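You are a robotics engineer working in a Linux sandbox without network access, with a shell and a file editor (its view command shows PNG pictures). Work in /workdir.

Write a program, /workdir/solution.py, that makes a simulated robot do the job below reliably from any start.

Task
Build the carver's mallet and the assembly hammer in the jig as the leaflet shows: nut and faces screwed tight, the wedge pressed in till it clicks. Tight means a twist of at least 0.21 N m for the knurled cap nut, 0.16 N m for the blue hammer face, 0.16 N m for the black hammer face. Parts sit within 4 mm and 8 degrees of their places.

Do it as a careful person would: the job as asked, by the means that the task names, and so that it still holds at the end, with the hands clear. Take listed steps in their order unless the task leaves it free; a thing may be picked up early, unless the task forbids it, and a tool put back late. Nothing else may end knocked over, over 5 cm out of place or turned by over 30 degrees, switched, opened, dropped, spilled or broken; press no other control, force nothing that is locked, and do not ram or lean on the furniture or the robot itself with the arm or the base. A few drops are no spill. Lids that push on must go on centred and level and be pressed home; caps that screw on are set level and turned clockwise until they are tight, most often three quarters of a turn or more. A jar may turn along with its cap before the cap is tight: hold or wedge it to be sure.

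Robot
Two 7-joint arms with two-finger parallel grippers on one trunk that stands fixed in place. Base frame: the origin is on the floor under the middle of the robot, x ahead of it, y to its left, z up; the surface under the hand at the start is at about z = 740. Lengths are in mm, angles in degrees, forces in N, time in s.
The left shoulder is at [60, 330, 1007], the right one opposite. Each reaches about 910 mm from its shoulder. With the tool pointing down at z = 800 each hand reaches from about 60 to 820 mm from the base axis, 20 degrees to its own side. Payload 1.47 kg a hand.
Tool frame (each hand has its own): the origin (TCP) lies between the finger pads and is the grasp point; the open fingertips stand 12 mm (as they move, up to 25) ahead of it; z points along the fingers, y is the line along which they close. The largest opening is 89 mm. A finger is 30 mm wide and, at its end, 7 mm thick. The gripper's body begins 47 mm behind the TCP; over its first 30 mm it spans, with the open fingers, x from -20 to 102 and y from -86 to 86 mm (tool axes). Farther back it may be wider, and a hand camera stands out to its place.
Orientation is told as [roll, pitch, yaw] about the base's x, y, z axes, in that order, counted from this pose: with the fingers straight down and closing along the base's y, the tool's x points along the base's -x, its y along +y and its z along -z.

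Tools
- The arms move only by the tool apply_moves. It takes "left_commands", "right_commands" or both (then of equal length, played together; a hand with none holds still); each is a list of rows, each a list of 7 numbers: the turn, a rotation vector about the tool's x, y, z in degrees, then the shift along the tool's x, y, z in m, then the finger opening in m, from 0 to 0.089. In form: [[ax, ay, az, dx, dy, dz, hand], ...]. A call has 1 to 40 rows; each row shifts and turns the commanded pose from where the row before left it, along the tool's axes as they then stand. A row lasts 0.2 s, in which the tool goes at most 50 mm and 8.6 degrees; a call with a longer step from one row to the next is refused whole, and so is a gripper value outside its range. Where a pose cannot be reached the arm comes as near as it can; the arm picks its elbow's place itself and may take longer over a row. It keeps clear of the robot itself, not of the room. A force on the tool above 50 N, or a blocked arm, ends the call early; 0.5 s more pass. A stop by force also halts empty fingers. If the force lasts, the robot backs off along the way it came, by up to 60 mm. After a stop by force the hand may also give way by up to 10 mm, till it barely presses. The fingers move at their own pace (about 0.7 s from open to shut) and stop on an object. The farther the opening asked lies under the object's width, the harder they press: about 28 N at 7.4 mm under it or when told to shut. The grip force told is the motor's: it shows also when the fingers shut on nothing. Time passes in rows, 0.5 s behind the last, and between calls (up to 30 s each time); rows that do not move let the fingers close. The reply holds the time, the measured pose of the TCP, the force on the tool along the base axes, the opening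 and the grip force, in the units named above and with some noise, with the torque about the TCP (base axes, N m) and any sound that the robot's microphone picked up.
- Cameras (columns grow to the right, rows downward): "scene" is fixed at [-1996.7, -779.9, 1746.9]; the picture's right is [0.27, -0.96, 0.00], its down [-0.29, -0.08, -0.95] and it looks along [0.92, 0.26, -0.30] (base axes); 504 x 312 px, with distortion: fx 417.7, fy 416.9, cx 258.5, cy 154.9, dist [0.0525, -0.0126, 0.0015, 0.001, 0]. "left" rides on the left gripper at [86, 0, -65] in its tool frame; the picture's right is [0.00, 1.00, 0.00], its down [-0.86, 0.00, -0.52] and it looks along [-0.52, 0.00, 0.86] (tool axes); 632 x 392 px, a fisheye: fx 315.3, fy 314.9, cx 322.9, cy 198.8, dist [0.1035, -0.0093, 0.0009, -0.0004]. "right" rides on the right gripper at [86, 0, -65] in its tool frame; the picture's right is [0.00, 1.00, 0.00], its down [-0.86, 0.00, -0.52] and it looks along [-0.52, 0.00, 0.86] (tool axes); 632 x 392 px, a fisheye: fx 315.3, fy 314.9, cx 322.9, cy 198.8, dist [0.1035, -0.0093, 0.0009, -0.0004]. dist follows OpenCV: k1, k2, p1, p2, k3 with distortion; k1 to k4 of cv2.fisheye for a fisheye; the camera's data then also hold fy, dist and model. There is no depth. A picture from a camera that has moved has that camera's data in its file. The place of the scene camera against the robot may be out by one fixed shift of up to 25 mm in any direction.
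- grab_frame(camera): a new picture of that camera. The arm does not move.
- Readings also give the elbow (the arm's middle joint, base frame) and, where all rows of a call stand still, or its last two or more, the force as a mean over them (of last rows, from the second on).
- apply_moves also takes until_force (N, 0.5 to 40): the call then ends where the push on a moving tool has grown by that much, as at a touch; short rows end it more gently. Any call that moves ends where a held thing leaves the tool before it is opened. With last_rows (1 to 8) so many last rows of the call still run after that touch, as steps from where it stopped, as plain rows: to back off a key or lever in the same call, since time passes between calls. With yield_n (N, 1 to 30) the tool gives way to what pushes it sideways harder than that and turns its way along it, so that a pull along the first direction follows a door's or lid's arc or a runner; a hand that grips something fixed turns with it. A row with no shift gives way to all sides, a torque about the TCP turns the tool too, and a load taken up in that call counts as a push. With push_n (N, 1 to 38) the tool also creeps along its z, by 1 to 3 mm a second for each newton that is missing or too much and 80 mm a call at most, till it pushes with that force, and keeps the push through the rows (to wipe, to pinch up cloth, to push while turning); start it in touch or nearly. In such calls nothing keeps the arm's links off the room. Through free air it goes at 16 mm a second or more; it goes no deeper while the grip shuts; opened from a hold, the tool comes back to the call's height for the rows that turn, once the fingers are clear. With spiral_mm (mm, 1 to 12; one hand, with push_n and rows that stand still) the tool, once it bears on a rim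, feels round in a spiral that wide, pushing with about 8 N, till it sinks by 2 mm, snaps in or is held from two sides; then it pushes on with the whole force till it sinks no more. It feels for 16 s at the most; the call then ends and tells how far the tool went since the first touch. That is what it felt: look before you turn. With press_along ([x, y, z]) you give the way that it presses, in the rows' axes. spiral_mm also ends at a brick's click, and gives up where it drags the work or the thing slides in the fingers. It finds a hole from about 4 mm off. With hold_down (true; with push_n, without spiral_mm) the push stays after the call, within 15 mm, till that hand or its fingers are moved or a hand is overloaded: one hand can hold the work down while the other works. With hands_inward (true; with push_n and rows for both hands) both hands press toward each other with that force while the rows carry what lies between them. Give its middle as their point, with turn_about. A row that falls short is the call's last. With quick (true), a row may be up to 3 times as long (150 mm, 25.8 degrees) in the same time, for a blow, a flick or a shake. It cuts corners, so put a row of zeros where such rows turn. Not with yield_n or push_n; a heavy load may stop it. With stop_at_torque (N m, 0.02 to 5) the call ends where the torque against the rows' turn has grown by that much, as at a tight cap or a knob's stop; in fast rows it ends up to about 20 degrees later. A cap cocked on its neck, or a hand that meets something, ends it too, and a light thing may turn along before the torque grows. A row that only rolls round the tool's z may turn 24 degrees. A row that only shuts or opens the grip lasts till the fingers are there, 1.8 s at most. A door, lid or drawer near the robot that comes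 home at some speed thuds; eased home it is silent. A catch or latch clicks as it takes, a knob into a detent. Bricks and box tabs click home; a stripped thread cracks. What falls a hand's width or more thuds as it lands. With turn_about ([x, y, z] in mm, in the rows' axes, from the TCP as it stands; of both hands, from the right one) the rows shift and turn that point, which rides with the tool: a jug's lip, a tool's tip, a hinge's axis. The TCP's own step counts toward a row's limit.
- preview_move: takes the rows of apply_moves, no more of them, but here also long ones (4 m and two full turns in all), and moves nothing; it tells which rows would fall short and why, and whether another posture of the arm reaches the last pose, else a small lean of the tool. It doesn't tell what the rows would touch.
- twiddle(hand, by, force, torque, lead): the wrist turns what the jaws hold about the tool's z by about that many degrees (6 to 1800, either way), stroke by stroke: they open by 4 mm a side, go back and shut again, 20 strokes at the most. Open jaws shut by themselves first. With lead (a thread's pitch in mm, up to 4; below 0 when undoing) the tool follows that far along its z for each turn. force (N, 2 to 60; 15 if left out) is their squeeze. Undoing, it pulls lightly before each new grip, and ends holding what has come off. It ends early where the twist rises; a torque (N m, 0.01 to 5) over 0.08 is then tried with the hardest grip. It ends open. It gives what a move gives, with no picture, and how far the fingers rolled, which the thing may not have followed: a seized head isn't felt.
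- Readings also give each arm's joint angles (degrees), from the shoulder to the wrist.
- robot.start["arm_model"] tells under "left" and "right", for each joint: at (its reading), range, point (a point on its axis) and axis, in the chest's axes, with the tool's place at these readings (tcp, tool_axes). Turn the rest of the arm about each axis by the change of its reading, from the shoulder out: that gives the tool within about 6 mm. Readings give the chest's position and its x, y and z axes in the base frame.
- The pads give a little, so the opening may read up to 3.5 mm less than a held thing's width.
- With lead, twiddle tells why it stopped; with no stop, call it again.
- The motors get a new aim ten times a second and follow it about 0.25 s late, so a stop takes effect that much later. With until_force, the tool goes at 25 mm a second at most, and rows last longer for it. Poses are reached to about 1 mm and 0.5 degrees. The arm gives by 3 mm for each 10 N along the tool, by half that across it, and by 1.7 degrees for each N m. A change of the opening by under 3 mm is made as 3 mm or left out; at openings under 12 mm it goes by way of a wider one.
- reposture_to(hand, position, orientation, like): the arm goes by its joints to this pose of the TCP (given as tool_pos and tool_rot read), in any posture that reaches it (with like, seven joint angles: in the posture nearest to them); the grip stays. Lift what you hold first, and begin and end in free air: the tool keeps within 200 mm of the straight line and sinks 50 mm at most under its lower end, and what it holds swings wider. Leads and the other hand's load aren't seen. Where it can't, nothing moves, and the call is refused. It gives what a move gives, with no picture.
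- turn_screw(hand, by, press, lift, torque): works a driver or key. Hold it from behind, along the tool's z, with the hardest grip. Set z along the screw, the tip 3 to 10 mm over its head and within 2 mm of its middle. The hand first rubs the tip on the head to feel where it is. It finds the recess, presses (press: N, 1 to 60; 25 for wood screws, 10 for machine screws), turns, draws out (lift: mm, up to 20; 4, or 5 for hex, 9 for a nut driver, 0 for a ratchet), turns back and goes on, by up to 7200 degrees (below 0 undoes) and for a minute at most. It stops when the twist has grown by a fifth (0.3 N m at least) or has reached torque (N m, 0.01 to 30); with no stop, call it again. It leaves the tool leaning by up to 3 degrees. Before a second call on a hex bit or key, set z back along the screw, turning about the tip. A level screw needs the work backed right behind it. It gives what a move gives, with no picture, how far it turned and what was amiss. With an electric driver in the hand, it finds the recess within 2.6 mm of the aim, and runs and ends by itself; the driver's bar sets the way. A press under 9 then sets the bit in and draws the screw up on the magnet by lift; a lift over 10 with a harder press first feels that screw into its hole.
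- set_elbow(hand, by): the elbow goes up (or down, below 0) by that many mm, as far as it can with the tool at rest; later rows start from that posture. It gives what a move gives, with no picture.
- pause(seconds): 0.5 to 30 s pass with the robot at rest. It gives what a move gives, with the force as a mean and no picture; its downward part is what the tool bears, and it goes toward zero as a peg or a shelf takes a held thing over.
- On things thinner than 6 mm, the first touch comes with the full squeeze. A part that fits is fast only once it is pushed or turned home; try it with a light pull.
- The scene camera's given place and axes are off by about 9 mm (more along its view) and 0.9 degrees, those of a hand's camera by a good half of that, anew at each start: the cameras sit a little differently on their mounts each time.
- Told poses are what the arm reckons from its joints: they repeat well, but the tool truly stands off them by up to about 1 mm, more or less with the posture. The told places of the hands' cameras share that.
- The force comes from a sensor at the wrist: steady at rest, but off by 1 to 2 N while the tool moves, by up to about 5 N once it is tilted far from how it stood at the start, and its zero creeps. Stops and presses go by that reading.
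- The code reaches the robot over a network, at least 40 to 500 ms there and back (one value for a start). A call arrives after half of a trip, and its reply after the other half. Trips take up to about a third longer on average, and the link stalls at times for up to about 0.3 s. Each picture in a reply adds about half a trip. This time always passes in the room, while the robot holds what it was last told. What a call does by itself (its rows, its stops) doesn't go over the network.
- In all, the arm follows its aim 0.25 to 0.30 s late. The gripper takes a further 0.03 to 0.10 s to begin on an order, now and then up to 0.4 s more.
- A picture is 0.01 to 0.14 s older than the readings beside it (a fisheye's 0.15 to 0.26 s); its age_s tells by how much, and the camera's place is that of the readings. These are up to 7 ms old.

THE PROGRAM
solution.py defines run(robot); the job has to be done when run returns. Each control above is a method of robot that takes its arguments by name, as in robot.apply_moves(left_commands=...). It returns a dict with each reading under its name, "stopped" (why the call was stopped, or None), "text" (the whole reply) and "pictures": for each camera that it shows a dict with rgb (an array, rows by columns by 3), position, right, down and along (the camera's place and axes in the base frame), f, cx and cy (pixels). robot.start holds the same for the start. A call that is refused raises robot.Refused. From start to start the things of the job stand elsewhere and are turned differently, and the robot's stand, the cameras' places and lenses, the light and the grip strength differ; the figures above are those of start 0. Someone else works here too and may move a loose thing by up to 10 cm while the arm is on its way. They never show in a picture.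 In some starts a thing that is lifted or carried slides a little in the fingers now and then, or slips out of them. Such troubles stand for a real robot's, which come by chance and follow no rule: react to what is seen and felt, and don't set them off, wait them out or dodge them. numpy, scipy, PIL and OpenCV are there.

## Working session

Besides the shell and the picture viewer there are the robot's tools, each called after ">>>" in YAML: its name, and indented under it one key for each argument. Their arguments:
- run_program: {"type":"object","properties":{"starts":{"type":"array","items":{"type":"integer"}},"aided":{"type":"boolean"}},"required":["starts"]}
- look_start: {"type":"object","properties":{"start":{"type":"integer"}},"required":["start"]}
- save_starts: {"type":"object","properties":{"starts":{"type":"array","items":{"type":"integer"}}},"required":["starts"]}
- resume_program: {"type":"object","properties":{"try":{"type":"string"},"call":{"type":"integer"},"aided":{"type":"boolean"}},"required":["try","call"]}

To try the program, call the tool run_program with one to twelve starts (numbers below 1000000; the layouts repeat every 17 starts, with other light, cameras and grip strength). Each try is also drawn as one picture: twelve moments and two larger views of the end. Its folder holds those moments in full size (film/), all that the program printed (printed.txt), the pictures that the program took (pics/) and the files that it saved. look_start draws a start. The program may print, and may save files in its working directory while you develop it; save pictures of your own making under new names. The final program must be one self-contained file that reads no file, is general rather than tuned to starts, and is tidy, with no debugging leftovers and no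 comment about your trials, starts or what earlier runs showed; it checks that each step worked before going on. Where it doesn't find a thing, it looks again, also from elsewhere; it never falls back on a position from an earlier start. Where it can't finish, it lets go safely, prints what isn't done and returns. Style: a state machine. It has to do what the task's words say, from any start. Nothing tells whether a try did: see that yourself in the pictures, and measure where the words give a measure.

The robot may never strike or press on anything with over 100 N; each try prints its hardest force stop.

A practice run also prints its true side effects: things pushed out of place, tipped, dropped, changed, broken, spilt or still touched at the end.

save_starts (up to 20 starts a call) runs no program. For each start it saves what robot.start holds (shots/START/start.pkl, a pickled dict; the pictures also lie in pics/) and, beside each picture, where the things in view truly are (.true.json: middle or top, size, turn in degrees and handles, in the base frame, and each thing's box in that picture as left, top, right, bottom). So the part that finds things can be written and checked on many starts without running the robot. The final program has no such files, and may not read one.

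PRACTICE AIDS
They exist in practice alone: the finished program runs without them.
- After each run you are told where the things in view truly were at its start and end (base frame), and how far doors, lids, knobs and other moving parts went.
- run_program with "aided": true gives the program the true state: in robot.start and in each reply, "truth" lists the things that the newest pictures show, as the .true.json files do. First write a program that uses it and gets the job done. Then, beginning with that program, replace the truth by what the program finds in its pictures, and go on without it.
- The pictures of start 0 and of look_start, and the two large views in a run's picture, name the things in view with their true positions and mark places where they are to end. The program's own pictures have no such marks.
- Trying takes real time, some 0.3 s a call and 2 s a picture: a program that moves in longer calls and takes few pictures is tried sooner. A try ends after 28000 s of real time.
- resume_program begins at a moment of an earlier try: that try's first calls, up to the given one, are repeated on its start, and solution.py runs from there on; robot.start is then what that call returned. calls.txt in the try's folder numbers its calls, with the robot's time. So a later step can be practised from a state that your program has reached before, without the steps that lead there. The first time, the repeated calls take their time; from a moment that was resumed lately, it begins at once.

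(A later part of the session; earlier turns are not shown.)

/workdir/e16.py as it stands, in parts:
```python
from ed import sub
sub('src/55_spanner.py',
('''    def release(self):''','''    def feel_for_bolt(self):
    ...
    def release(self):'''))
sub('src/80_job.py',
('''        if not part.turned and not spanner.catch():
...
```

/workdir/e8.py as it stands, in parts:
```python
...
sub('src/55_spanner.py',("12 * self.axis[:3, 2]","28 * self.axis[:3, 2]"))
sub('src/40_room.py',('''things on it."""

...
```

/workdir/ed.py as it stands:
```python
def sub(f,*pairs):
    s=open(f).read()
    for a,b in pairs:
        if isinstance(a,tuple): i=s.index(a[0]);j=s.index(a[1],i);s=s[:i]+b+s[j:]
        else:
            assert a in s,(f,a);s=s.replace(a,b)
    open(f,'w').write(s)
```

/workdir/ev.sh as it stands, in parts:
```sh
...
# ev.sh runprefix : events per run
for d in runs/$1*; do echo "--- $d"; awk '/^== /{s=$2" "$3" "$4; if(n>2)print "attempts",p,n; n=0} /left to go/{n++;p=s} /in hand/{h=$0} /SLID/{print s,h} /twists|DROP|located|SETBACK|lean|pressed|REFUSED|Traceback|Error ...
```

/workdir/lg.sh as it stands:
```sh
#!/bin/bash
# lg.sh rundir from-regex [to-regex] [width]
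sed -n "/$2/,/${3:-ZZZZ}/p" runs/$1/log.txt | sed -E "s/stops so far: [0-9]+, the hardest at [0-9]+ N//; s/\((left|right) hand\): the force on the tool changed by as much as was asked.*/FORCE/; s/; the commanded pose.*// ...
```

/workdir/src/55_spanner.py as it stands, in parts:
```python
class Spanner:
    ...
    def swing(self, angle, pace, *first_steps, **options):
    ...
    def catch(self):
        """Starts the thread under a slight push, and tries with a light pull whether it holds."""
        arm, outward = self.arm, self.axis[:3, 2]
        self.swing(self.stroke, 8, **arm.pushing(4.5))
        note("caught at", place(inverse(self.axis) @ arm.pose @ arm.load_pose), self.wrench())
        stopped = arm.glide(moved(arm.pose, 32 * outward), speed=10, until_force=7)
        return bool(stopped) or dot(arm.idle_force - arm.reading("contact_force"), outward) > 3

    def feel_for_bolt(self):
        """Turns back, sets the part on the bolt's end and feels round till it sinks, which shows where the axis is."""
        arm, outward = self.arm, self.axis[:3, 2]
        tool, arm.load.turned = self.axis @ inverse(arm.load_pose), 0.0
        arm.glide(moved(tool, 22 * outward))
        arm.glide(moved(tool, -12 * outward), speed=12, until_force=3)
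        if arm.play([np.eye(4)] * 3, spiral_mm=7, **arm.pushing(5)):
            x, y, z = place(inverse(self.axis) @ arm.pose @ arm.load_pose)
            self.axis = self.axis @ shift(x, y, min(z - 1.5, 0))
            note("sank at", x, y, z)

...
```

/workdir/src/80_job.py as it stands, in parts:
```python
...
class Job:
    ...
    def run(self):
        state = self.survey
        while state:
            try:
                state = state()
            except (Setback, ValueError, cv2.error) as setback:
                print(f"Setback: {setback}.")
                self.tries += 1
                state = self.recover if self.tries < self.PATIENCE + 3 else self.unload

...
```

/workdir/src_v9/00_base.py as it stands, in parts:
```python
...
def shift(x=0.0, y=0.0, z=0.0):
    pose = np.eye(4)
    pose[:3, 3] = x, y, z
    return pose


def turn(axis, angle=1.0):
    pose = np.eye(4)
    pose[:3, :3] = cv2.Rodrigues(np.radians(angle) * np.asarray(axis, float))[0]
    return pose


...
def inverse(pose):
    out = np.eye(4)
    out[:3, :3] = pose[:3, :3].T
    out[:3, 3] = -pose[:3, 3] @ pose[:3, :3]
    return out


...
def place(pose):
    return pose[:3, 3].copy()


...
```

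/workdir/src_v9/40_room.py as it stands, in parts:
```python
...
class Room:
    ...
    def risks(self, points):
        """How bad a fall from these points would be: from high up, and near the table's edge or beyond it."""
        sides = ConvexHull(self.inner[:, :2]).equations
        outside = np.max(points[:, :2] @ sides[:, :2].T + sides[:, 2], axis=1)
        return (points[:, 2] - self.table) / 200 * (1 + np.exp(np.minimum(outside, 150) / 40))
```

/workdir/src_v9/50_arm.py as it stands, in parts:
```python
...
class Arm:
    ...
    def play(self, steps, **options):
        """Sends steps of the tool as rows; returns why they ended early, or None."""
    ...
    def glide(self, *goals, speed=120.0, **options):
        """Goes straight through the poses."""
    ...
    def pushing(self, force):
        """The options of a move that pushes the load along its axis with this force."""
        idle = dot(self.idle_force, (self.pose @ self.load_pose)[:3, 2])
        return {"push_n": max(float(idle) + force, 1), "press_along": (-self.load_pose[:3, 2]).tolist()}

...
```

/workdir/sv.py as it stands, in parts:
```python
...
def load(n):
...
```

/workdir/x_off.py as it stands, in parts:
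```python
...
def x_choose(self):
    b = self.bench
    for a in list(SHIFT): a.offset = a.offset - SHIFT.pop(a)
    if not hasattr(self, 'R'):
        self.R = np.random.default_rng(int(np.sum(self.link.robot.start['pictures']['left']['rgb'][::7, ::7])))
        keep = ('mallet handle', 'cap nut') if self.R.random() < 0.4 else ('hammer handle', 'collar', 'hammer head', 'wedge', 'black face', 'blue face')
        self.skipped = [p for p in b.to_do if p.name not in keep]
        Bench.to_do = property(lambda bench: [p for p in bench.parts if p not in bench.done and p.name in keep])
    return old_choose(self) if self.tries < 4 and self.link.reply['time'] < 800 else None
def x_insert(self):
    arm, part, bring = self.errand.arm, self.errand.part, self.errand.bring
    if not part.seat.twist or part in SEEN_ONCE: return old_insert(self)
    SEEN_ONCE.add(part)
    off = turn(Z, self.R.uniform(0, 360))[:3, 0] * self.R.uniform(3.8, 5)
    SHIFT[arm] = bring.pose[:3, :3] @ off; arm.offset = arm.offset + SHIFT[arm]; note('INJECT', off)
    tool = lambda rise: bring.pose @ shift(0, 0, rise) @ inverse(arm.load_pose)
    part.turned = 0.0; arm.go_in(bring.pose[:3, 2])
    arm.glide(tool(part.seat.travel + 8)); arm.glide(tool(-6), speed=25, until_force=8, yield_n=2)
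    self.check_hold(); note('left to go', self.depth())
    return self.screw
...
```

```bash
cd /workdir; for s in 137:blue 140:blue 142:black 136:black 141:black 143:cap; do echo "--- $s"; ./lg.sh 033_start${s%:*} "== screw ${s#*:}" "SETBACK" 330 | sed '/SETBACK/q' | grep -v "^ #" | sed -E 's/push_n: (...)[0-9]*/p \1/; s/quick: False, //; s/the (left|right) tool went since the first touch://; s/it sank and.*/SANK/'; done
```

```text
--- 137:blue
== screw blue face right tilt 0 after call 279 cpu 31
280 521.7 apply r 25 {p 3.3} [480.2, -296.1, 967.7] F [0.2, -3.2, -1.7] M [-0.02, -0.02, 0.08] o 45.6 24.2 q [-31 22 2 120 66 106 109]
281 525.8 apply r 17 {uf: 7} [479.9, -325.7, 967.9] F [0.7, 1.1, -0.6] M [0.01, -0.02, 0.09] o 45.6 23.9 q [-33 25 0 116 63 109 109]
282 529.0 apply r 24 [478.9, -318.9, 968.3] F [0.4, 1.0, -1.0] M [0.07, -0.02, 0.05] o 45.6 25.0 q [ 27 61 -77 114 93 155 175] right hand out of reach, approached as far as the arm can: row 12 (row 12: joint 7 at its end (1 is at the shoulder); short by 1.0 mm and 6.0 degrees)
283 530.0 apply r 1 [478.5, -320.3, 967.9] F [0.6, 0.8, -0.7] M [0.03, -0.02, 0.08] o 45.6 24.7 
284 531.1 apply r 17 {uf: 3} [478.2, -317.6, 968.1] F [0.7, 0.8, -0.6] M [0.01, -0.03, 0.1] o 45.6 24.5 q [ 26 56 -74 114 89 150 175] right hand out of reach, approached as far as the arm can: row 2 (row 2: joint 7 at its end (1 is at the shoulder); short by 2.0 mm and 4.0 degrees)
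285 532.1 apply r 1 [478.4, -320.0, 968.2] F [0.7, 1.3, -0.5] M [-0.01, -0.03, 0.09] o 45.6 24.4 
286 538.2 apply r 3 {spiral_mm: 7, p 3.8} [477.6, -290.9, 968.3] F [0.1, -0.1, -0.4] M [0.01, -0.02, 0.06] o 45.6 24.6  [-1.1, 5.6, 0.5] STOP 3 (right hand): SANK
287 539.1 apply r 25 {p 3.3} [477.3, -290.2, 968.8] F [1.4, -1.2, -2.2] M [-0.04, -0.07, -0.01] o 45.6 24.5 q [ 31 52 -74 118 90 146 175] right hand out of reach, approached as far as the arm can: row 1 (row 1: joint 7 at its end (1 is at the shoulder); short by 0.0 mm and 3.0 degrees)
288 540.0 apply r 1 [477.6, -290.3, 968.6] F [-0.2, -0.9, 1.2] M [-0.04, 0.08, 0.13] o 45.6 24.2 
289 544.0 apply r 16 {uf: 7} [478.0, -321.6, 968.7] F [0.6, 1.2, -0.6] M [0.01, -0.02, 0.09] o 45.6 25.0 q [ 26 56 -74 114 89 151 166]
--- 140:blue
== screw blue face right tilt 0 after call 290 cpu 30
291 523.7 apply r 25 {p 4.7} [532.1, -146.8, 968.2] F [0.2, -4.6, -1.5] M [-0.04, -0.01, 0.03] o 46.0 24.7 q [ -9 22 0 120 83 94 112]
292 527.8 apply r 17 {uf: 7} [531.2, -175.2, 969.6] F [0.0, -0.1, -0.4] M [0.0, 0.0, -0.01] o 46.0 25.3 q [-11 23 -1 120 81 97 112]
293 530.7 apply r 24 [529.4, -172.6, 966.8] F [0.1, -0.5, -0.7] M [0.04, 0.0, 0.01] o 46.0 24.7 q [ 21 28 -37 119 89 110 175] right hand out of reach, approached as far as the arm can: row 10 (row 10: joint 7 at its end (1 is at the shoulder); short by 2.0 mm and 4.0 degrees)
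294 531.6 apply r 1 [529.3, -172.5, 967.0] F [0.0, -0.5, -0.6] M [0.02, 0.0, -0.01] o 46.0 25.2 
295 532.7 apply r 17 {uf: 3} [529.0, -170.5, 966.2] F [0.0, -0.4, -0.7] M [0.04, 0.0, 0.0] o 46.0 25.2 q [ 22 29 -38 119 90 111 175] right hand out of reach, approached as far as the arm can: row 2 (row 2: joint 7 at its end (1 is at the shoulder); short by 2.0 mm and 6.0 degrees)
296 533.6 apply r 1 [529.4, -172.9, 966.4] F [0.0, -0.2, -0.4] M [0.0, 0.01, 0.0] o 46.0 24.5 
297 539.8 apply r 3 {spiral_mm: 7, p 5.2} [527.1, -141.4, 967.3] F [-0.5, -1.2, 0.1] M [0.03, 0.01, -0.01] o 46.0 25.3  [-2.3, 5.9, 1.0] STOP 3 (right hand): SANK
298 540.7 apply r 25 {p 4.7} [527.6, -141.0, 967.5] F [-0.1, -2.3, 0.3] M [0.02, -0.03, 0.02] o 46.0 24.9 q [ 24 27 -35 120 92 107 175] right hand out of reach, approached as far as the arm can: row 1 (row 1: joint 7 at its end (1 is at the shoulder); short by 0.0 mm and 2.0 degrees)
299 541.5 apply r 1 [527.4, -141.0, 967.4] F [0.0, -3.3, 0.6] M [0.02, 0.04, 0.0] o 46.0 24.8 
300 545.6 apply r 17 {uf: 7} [528.0, -172.6, 967.6] F [0.1, -0.4, -0.8] M [0.06, 0.01, 0.02] o 46.0 24.8 q [ 20 28 -36 119 89 110 167]
--- 142:black
== screw black face left tilt 0 after call 226 cpu 23
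227 390.4 apply l 25 {p 4.1} [524.2, 55.4, 967.8] F [-1.4, 4.7, -1.0] M [0.15, -0.03, -0.14] o 45.6 25.3 q [ 0 21 4 123 93 86 -99]
228 394.4 apply l 16 {uf: 7} [523.6, 85.0, 969.1] F [0.2, -0.2, -0.4] M [0.08, -0.04, -0.08] o 45.6 25.3 q [ -2 21 2 123 90 89 -99]
229 401.7 apply l 24 [521.6, 75.0, 970.7] F [0.5, -0.5, 0.1] M [0.14, -0.03, -0.14] o 45.6 24.9 q [ -70 117 90 127 -45 39 -175] left hand out of reach, approached as far as the arm can: row 24 (row 24: joint 2, 7 at its end (1 is at the shoulder); short by 2.0 mm and 7.0 degrees)
230 402.6 apply l 1 [521.7, 75.0, 970.8] F [0.2, -0.3, 0.0] M [0.14, -0.04, -0.09] o 45.6 24.7 
231 405.3 apply l 14 {uf: 3} [522.7, 56.4, 970.3] F [0.2, 0.4, 0.0] M [0.08, -0.04, -0.11] o 45.6 25.4 q [ -67 118 90 127 -47 36 -176] STOP 10 FORCE
232 421.0 apply l 3 {spiral_mm: 7, p 4.6} [525.6, 49.7, 966.9] F [0.4, 0.7, 0.1] M [0.13, -0.03, -0.03] o 45.6 24.9  [2.3, -5.7, -3.5] STOP 3 (left hand): SANK
233 421.9 apply l 25 {p 4.1} [525.4, 49.3, 967.4] F [0.6, 1.5, -1.5] M [0.07, -0.01, -0.2] o 45.6 24.6 q [ -65 117 89 126 -48 35 -176] left hand out of reach, approached as far as the arm can: row 1 (row 1: joint 2, 7 at its end (1 is at the shoulder); short by 0.0 mm and 6.0 degrees)
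234 422.8 apply l 1 [526.0, 49.3, 967.3] F [-0.3, 1.2, -0.2] M [0.21, -0.64, -0.08] o 45.6 25.3 
235 426.9 apply l 17 {uf: 7} [525.4, 81.3, 966.9] F [0.4, -0.4, -0.1] M [0.12, -0.03, -0.12] o 45.6 24.4 q [ -70 117 89 127 -43 38 -171]
--- 136:black
== screw black face left tilt 0 after call 219 cpu 26
220 440.0 apply l 25 {p 4.4} [576.7, -45.8, 969.2] F [1.5, 2.4, -4.3] M [-0.02, -0.01, -0.16] o 45.9 25.0 q [ 15 31 1 107 102 78 -94]
221 444.3 apply l 17 {uf: 7} [575.3, -15.7, 971.8] F [1.2, 0.0, -1.8] M [-0.22, -0.02, -0.13] o 45.9 24.9 q [ 12 30 0 109 99 82 -94]
222 451.8 apply l 24 [572.1, -26.2, 971.7] F [1.1, 0.3, -2.0] M [-0.23, -0.02, -0.12] o 45.9 24.6 q [ -46 118 96 112 -51 32 -176] left hand out of reach, approached as far as the arm can: row 24 (row 24: joint 2, 7 at its end (1 is at the shoulder); short by 2.0 mm and 4.0 degrees)
223 452.8 apply l 1 [572.3, -25.1, 971.6] F [1.2, 0.1, -1.4] M [-0.15, -0.02, -0.14] o 45.9 24.9 
224 455.5 apply l 14 {uf: 3} [573.0, -43.0, 971.1] F [1.4, 0.9, -1.6] M [-0.17, -0.02, -0.16] o 45.9 24.6 q [ -43 118 96 111 -51 30 -175] STOP 10 FORCE
225 473.3 apply l 3 {spiral_mm: 7, p 4.9} [576.3, -47.8, 968.7] F [0.8, 4.6, -2.4] M [-0.11, -0.02, -0.12] o 45.9 24.8  [3.4, -3.6, -3.1]
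226 474.3 apply l 25 {p 4.4} [575.3, -49.0, 968.5] F [1.5, 3.1, -3.5] M [-0.09, 0.0, -0.09] o 45.9 25.0 q [ -42 117 96 110 -51 30 -176] left hand out of reach, approached as far as the arm can: row 1 (row 1: joint 2, 7 at its end (1 is at the shoulder); short by 0.0 mm and 7.0 degrees)
227 475.4 apply l 1 [575.2, -49.3, 968.4] F [1.3, 2.6, -2.7] M [-0.08, -0.5, -0.12] o 45.9 24.3 
228 479.4 apply l 16 {uf: 7} [575.6, -17.8, 968.8] F [1.4, -0.3, -1.8] M [-0.2, -0.02, -0.18] o 45.9 24.9 q [ -47 116 95 112 -47 32 -171]
--- 141:black
== screw black face left tilt 0 after call 255 cpu 25
256 428.2 apply l 25 {p 3.5} [523.7, -43.9, 965.1] F [1.8, 3.2, -1.8] M [-0.1, -0.13, 0.23] o 45.9 24.8 q [ 12 24 6 119 103 77 -100]
257 432.1 apply l 16 {uf: 7} [521.8, -15.3, 966.2] F [-0.6, -1.3, -0.3] M [-0.12, -0.14, 0.2] o 45.9 24.5 q [ 9 23 5 121 100 80 -99]
258 439.6 apply l 24 [519.7, -25.6, 967.3] F [-0.3, -1.7, -0.7] M [-0.18, -0.12, 0.16] o 45.9 24.5 q [ -53 117 90 123 -55 27 -175]
259 442.1 apply l 14 {uf: 3} [519.6, -42.5, 966.7] F [-0.4, -0.6, -0.7] M [-0.11, -0.13, 0.18] o 45.9 24.3 q [ -50 117 90 122 -56 25 -175] STOP 10 FORCE
260 459.3 apply l 3 {spiral_mm: 7, p 4.0} [514.7, -44.0, 966.0] F [-0.9, 3.4, 1.4] M [-0.21, -0.16, 0.25] o 45.9 24.1 left hand out of reach, approached as far as the arm can: row 3 (row 3: joint 2, 7 at its end (1 is at the shoulder); short by 0.0 mm and 0.0 degrees) 
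261 460.2 apply l 1 [514.7, -44.1, 965.9] F [-0.6, 3.3, 1.2] M [-0.19, -0.15, 0.22] o 45.9 24.4 
262 461.0 apply l 25 {p 3.5} [514.7, -44.1, 965.8] F [-0.7, 3.2, 1.2] M [-0.17, -0.15, 0.24] o 45.9 24.2 q [ -50 117 89 123 -56 24 -176] left hand out of reach, approached as far as the arm can: row 1 (row 1: joint 2, 7 at its end (1 is at the shoulder); short by 0.0 mm and 8.0 degrees)
263 461.9 apply l 1 [514.9, -44.1, 965.8] F [-0.8, 3.3, 1.9] M [-0.13, -0.16, 0.21] o 45.9 24.9 
264 465.7 apply l 16 {uf: 7} [513.1, -14.0, 964.1] F [-0.6, -1.2, -0.3] M [-0.11, -0.14, 0.2] o 45.9 25.0 q [ -56 116 88 126 -50 26 -174]
--- 143:cap
== screw cap nut left tilt 25 after call 171 cpu 40
172 314.0 apply l 25 {p 2.9} [517.2, 16.4, 1019.1] F [-0.5, 0.4, 2.0] M [0.06, 0.0, 0.02] o 31.9 27.5 q [ 26 21 -2 82 24 86 -115]
173 318.0 apply l 17 {uf: 7} [516.7, 16.1, 1049.8] F [-0.2, -0.3, -1.3] M [0.07, 0.01, 0.01] o 31.9 27.5 q [ 26 21 -2 77 24 90 -113]
174 320.5 apply l 24 [516.5, 18.3, 1042.7] F [-0.3, -0.2, -1.0] M [0.04, -0.06, 0.01] o 31.9 27.4 q [ 29 54 7 22 4 128 -158] left hand out of reach, approached as far as the arm can: row 9 (row 9: the arm is stretched; short by 1.0 mm and 3.0 degrees)
175 321.5 apply l 1 [516.0, 17.7, 1043.8] F [-0.5, -0.1, -1.2] M [0.05, -0.06, 0.01] o 31.9 27.8 
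176 323.0 apply l 20 {uf: 3} [515.1, 19.2, 1036.5] F [-0.6, -0.2, -1.4] M [0.07, -0.07, 0.0] o 31.9 27.5 q [ 30 53 11 25 -3 126 -167] left hand out of reach, approached as far as the arm can: row 4 (row 4: the arm is stretched; short by 2.0 mm and 6.0 degrees)
177 323.9 apply l 1 [515.0, 19.1, 1038.4] F [-0.3, -0.3, -1.1] M [0.07, -0.05, 0.0] o 31.9 27.0 
178 343.7 apply l 3 {spiral_mm: 7, p 3.4} [510.6, 20.9, 1017.6] F [5.7, -0.2, 2.4] M [0.09, -0.2, -0.01] o 31.9 27.5 left hand out of reach, approached as far as the arm can: row 3 (row 3: the arm is stretched; short by 0.0 mm and 0.0 degrees)  [-4.4, 1.9, -1.1]
179 344.6 apply l 1 [510.5, 21.1, 1017.7] F [5.3, 0.2, 2.6] M [0.09, -0.2, 0.0] o 31.9 27.2 
180 346.8 apply l 25 {p 2.9} [509.1, 21.8, 1018.5] F [-0.3, -0.4, -0.2] M [0.04, -0.06, -0.01] o 31.9 27.5 q [ 10 64 93 46 -72 134 -176] left hand out of reach, approached as far as the arm can: row 6 (row 6: joint 7 at its end (1 is at the shoulder); short by 0.0 mm and 7.0 degrees)
181 347.7 apply l 1 [508.6, 20.9, 1018.5] F [0.6, -0.5, 0.3] M [0.09, -0.05, -0.01] o 31.9 27.3 
182 351.7 apply l 16 {uf: 7} [506.9, 22.4, 1048.5] F [-0.3, -0.3, -1.3] M [0.06, -0.05, -0.01] o 31.9 27.6 q [ 19 64 100 31 -82 141 -175]
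```

```bash
cd /workdir; cat > e17.py <<'E'
from ed import sub
sub('src/55_spanner.py',
(('''        arm, outward = self.arm, self.axis[:3, 2]
        tool, arm.load.turned''','''            x, y, z = place('''),
'''        arm = self.arm
        self.swing(-self.angle, 8)
        arm.load.turned = 0.0
        arm.glide(self.axis @ shift(z=22) @ inverse(arm.load_pose))
        arm.glide(self.axis @ shift(z=-12) @ inverse(arm.load_pose), speed=12, until_force=3)
        if "sank" in (arm.play([np.eye(4)] * 3, spiral_mm=7, **arm.pushing(5)) or ""):
'''))
sub('src/40_room.py',
('return (points[:, 2] - self.table) / 200 *','return np.maximum(points[:, 2] - self.table, 20) / 200 *'))
sub('src/80_job.py',('(Setback, ValueError, cv2.error)','(Setback, ValueError, LookupError, cv2.error)'))
E
cat ed.py; python3 e17.py; grep -n "def feel_for_bolt" -A14 src/55_spanner.py; ./lg.sh 033_start143 "SETBACK the thread" ZZZ 230 | cut -c1-230 | head -30; for s in 138 145 134; do grep -E "stroke|twists" runs/033_start$s/log.txt | sed -E 's/ +/ /g; s/# stroke//' | tr '\n' ';' | cut -c1-900; echo; done
```

```text
def sub(f,*pairs):
    s=open(f).read()
    for a,b in pairs:
        if isinstance(a,tuple): i=s.index(a[0]);j=s.index(a[1],i);s=s[:i]+b+s[j:]
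        else:
            assert a in s,(f,a);s=s.replace(a,b)
    open(f,'w').write(s)
42:    def feel_for_bolt(self):
43-        """Turns back, sets the part on the bolt's end and feels round till it sinks, which shows where the axis is."""
44-        arm = self.arm
45-        self.swing(-self.angle, 8)
46-        arm.load.turned = 0.0
47-        arm.glide(self.axis @ shift(z=22) @ inverse(arm.load_pose))
48-        arm.glide(self.axis @ shift(z=-12) @ inverse(arm.load_pose), speed=12, until_force=3)
49-        if "sank" in (arm.play([np.eye(4)] * 3, spiral_mm=7, **arm.pushing(5)) or ""):
50-            x, y, z = place(inverse(self.axis) @ arm.pose @ arm.load_pose)
51-            self.axis = self.axis @ shift(x, y, min(z - 1.5, 0))
52-            note("sank at", x, y, z)
53-
54-    def release(self):
55-        """Opens the fingers; returns the wrench that went with them."""
56-        held = self.wrench()
 # SETBACK the thread of the cap nut has not caught
== recover cap nut left tilt 25 after call 182 cpu 40
183 352.7 apply l 1 {uf: 10} [507.0, 22.4, 1049.3] F [-0.3, -0.3, -1.2] M [0.05, -0.05, -0.01] o 31.9 27.6 
184 353.8 apply r 1 [527.9, 6.9, 832.5] F [0.0, 1.9, 0.1] M [-0.16, -0.03, 0.14] o 39.9 0.1 
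185 355.2 apply r 4 [552.5, -34.4, 859.6] F [0.2, 1.4, 0.1] M [-0.13, -0.02, 0.13] o 39.9 0.1 q [ 8 42 4 88 53 82 48]
186 359.2 apply r 12 [457.2, -414.1, 1046.2] F [-0.1, 1.1, -0.3] M [-0.14, -0.01, 0.01] o 39.9 0.0 q [ -8 -8 -12 112 14 85 16]
187 361.2 repos r [435.0, -439.4, 1059.3] F [0.1, 0.8, 0.1] M [-0.11, 0.0, 0.01] o 39.9 0.0 q [-24 -12 0 114 12 86 12]
188 363.5 apply r 4 [330.6, -519.7, 1099.8] F [0.0, -0.1, 0.2] M [0.02, -0.01, -0.01] o 39.9 0.0 q [-29 -28 -5 122 -2 87 2]
 # travel 17 off [ 6. -0. -4. 0. -2. 0. 2.] 
== bring cap nut left tilt 25 after call 188 cpu 40
189 364.7 repos l [512.9, 3.5, 1044.4] F [-0.1, 0.0, -1.1] M [0.01, -0.03, 0.01] o 31.9 27.3 q [ 18 64 99 36 -82 137 -170]
190 366.6 apply l 6 [500.6, -66.0, 949.9] F [0.0, -0.5, -1.4] M [0.08, 0.01, 0.0] o 31.9 27.3 q [ 5 70 96 74 -83 115 -134]
191 367.7 apply l 2 [471.1, -67.4, 893.6] F [0.3, -0.2, -1.4] M [0.06, 0.05, 0.0] o 31.9 27.7 
192 368.9 repos l [466.8, -70.9, 891.0] F [0.0, -0.4, -1.3] M [0.05, 0.01, -0.01] o 31.9 27.1 q [ 2 56 76 88 -67 94 -120]
193 371.6 apply l 10 [463.9, -54.8, 884.1] F [0.1, -0.4, -1.1] M [0.02, 0.04, 0.01] o 31.9 27.5 q [ 7 45 66 101 -76 90 -56]
194 372.9 repos l [466.9, -49.9, 888.3] F [0.0, -0.4, -1.2] M [0.02, 0.02, 0.0] o 31.9 27.4 q [ 17 33 49 104 -67 79 -52]
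195 375.1 apply l 8 [464.7, -31.3, 872.1] F [-0.1, -0.3, -1.6] M [0.04, -0.02, -0.01] o 31.9 27.2 q [ 16 28 46 111 -66 70 -6]
196 376.0 apply l 1 [463.4, -31.5, 867.2] F [-0.1, -0.5, -1.2] M [0.04, 0.01, 0.01] o 31.9 27.5 
197 377.2 repos l [460.9, -30.9, 862.1] F [-0.2, -0.4, -1.4] M [0.04, -0.03, 0.0] o 31.9 27.4 q [ 29 23 29 114 -59 60 2]
198 380.1 apply l 11 [454.4, -25.8, 834.4] F [0.0, -0.4, -1.4] M [0.05, 0.02, 0.01] o 31.9 27.7 q [ 27 19 23 121 -52 42 61]
199 381.3 repos l [455.1, -25.7, 835.3] F [-0.2, -0.3, -1.0] M [0.04, 0.0, -0.01] o 31.9 27.5 q [ 40 17 8 123 -46 36 64]
200 382.8 apply l 4 [458.8, -24.0, 838.5] F [-0.2, -0.4, -1.6] M [0.08, -0.03, 0.01] o 31.9 27.7 q [ 40 15 5 126 -44 29 85]
 # travel 47 off [-5. 0. 5. -0. -2. 1. 2.] 
201 383.9 pause l [458.7, -24.2, 838.2] F [0.1, -0.7, -1.7] M [0.11, 0.0, 0.03] o 31.9 27.3 
202 pic left view 27
 # in hand [ 1.65 -0.12 -1.17] [-0.01 -0.67 -0. ] 0.696
== put_down cap nut left tilt 25 after call 202 cpu 40
203 387.5 apply l 12 {uf: 3} [460.0, -24.3, 783.8] F [0.0, -0.1, 0.0] M [0.08, -0.01, 0.01] o 31.9 27.5 q [ 42 23 1 125 -53 23 94] STOP 12 FORCE
204 388.8 apply l 1 [459.5, -23.9, 784.2] F [0.0, -0.3, -0.1] M [0.05, 0.03, 0.0] o 53.1 0.2 
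205 390.3 apply l 4 [458.9, -24.0, 837.9] F [0.0, -0.1, -0.4] M [0.03, 0.0, -0.01] o 53.1 0.1 q [ 40 15 5 126 -44 29 85]
  [2.25 0.09 0.01] 115.139 1929.712;  [ 1.96 -0.21 -0.03] 114.987 1814.368;  [ 2.72 -0.3 0. ] 115.144 1699.465;  [ 2.46 -0.15 0.03] 115.299 1583.823;  [ 2.22 -0.36 0. ] 114.687 1469.165;  [1.54 0.26 0.04] 115.014 1354.139;  [ 1.91 0.51 -0.03] 114.914 1238.997;  [1.78 0.47 0.06] 115.114 1123.954;  [2.15 0.72 0.02] 115.187 1008.427;  [ 2.01 -0.12 -0.02] 115.142 892.985;  [0.57 0.59 0.02] 115.187 777.669;  [1.7 0.75 0.03] 115.114 662.543;  [0.77 0.94 0.03] 114.899 547.686;  [1.44 0.09 0.03] 115.229 432.385;  [0.7 0.41 0.03] 115.129 317.001;  [1.08 0.07 0.01] 114.771 202.233;  [0.63 0.1 0.03] 114.771 87.591;  [ 0.19 -1.27 -0.09] 97.339 -10.102; # twists [0.19 0.22 0.24 0.25 0.27 0.31] to go -33.645 [ 0.63 -0.71 0.35];

  [ 0.75 -0.49 -0.02] 270.581 1814.101;  [ 0.75 -1.3 0.04] 195.082 1618.801;  [-1.13 -0.65 -0. ] 195.082 1423.702;  [-0.83 -1.17 0.03] 195.28 1228.002;  [ 0.33 -0.97 0.01] 195.082 1032.803;  [-0.21 -0.24 -0.01] 195.482 836.804;  [-1.29 -0.17 0.02] 194.981 641.704;  [ 0.62 -1.49 0.04] 195.282 446.404;  [-0.29 0.3 -0. ] 195.282 250.905;  [-0.3 -0.29 0. ] 195.382 55.005;  [-0.27 -0.73 0.02] 194.982 -140.295;  [-0.37 0.25 -0.06] 192.282 -332.295;  [-0.41 0.11 -0.07] 14.382 -347.395; # twists [0.25 0.22 0.1 0.19 0.25 0.27 0.09 0.2 0.25 0.22 0.25] to go -390.997 [ 0.05 -0.09 0.24];

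  [-0.08 -0.85 0.01] 194.942 1770.3;  [ 0.53 -1.2 0.01] 195.142 1574.9;  [0. 0. 0.03] 195.342 1379.3;  [-0.37 -1.34 0.03] 195.54 1183.4;  [-0.32 -1.12 -0.01] 195.542 987.3;  [-0.33 -0.71 0.03] 195.243 791.5;  [-0.11 -0.75 0.03] 195.143 596.101;  [ 0.76 -0.52 -0.02] 195.142 401.299;  [-0.14 -0.25 0.01] 195.242 205.601;  [0.19 0.05 0.01] 195.343 10.0;  [ 0.08 -0.29 -0.09] 100.441 -90.399; # twists [0.23 0.18 0.2 0.26 0.28 0.25 0.2 0.19 0.23 0.29 0.31] to go -134.0 [0.17 0.15 0.3 ];
```

```bash
cd /workdir; cat > e18.py <<'E'
from ed import sub
sub('src/55_spanner.py',
('''        self.swing(-self.angle, 8)
        arm.load.turned = 0.0
        arm.glide(self.axis @ shift(z=22) @ inverse(arm.load_pose))
''','''        arm.glide(self.axis @ shift(z=17) @ turn(Z, -self.angle) @ inverse(arm.load_pose), speed=25, until_force=6)
        self.swing(-self.angle, 8)
        arm.load.turned = 0.0
'''))
E
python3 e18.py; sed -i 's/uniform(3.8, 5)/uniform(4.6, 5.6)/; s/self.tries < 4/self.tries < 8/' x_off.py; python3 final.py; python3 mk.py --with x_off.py
```

```text
2232 lines; long: [] note []
unused [] attrs []
undefined []
```

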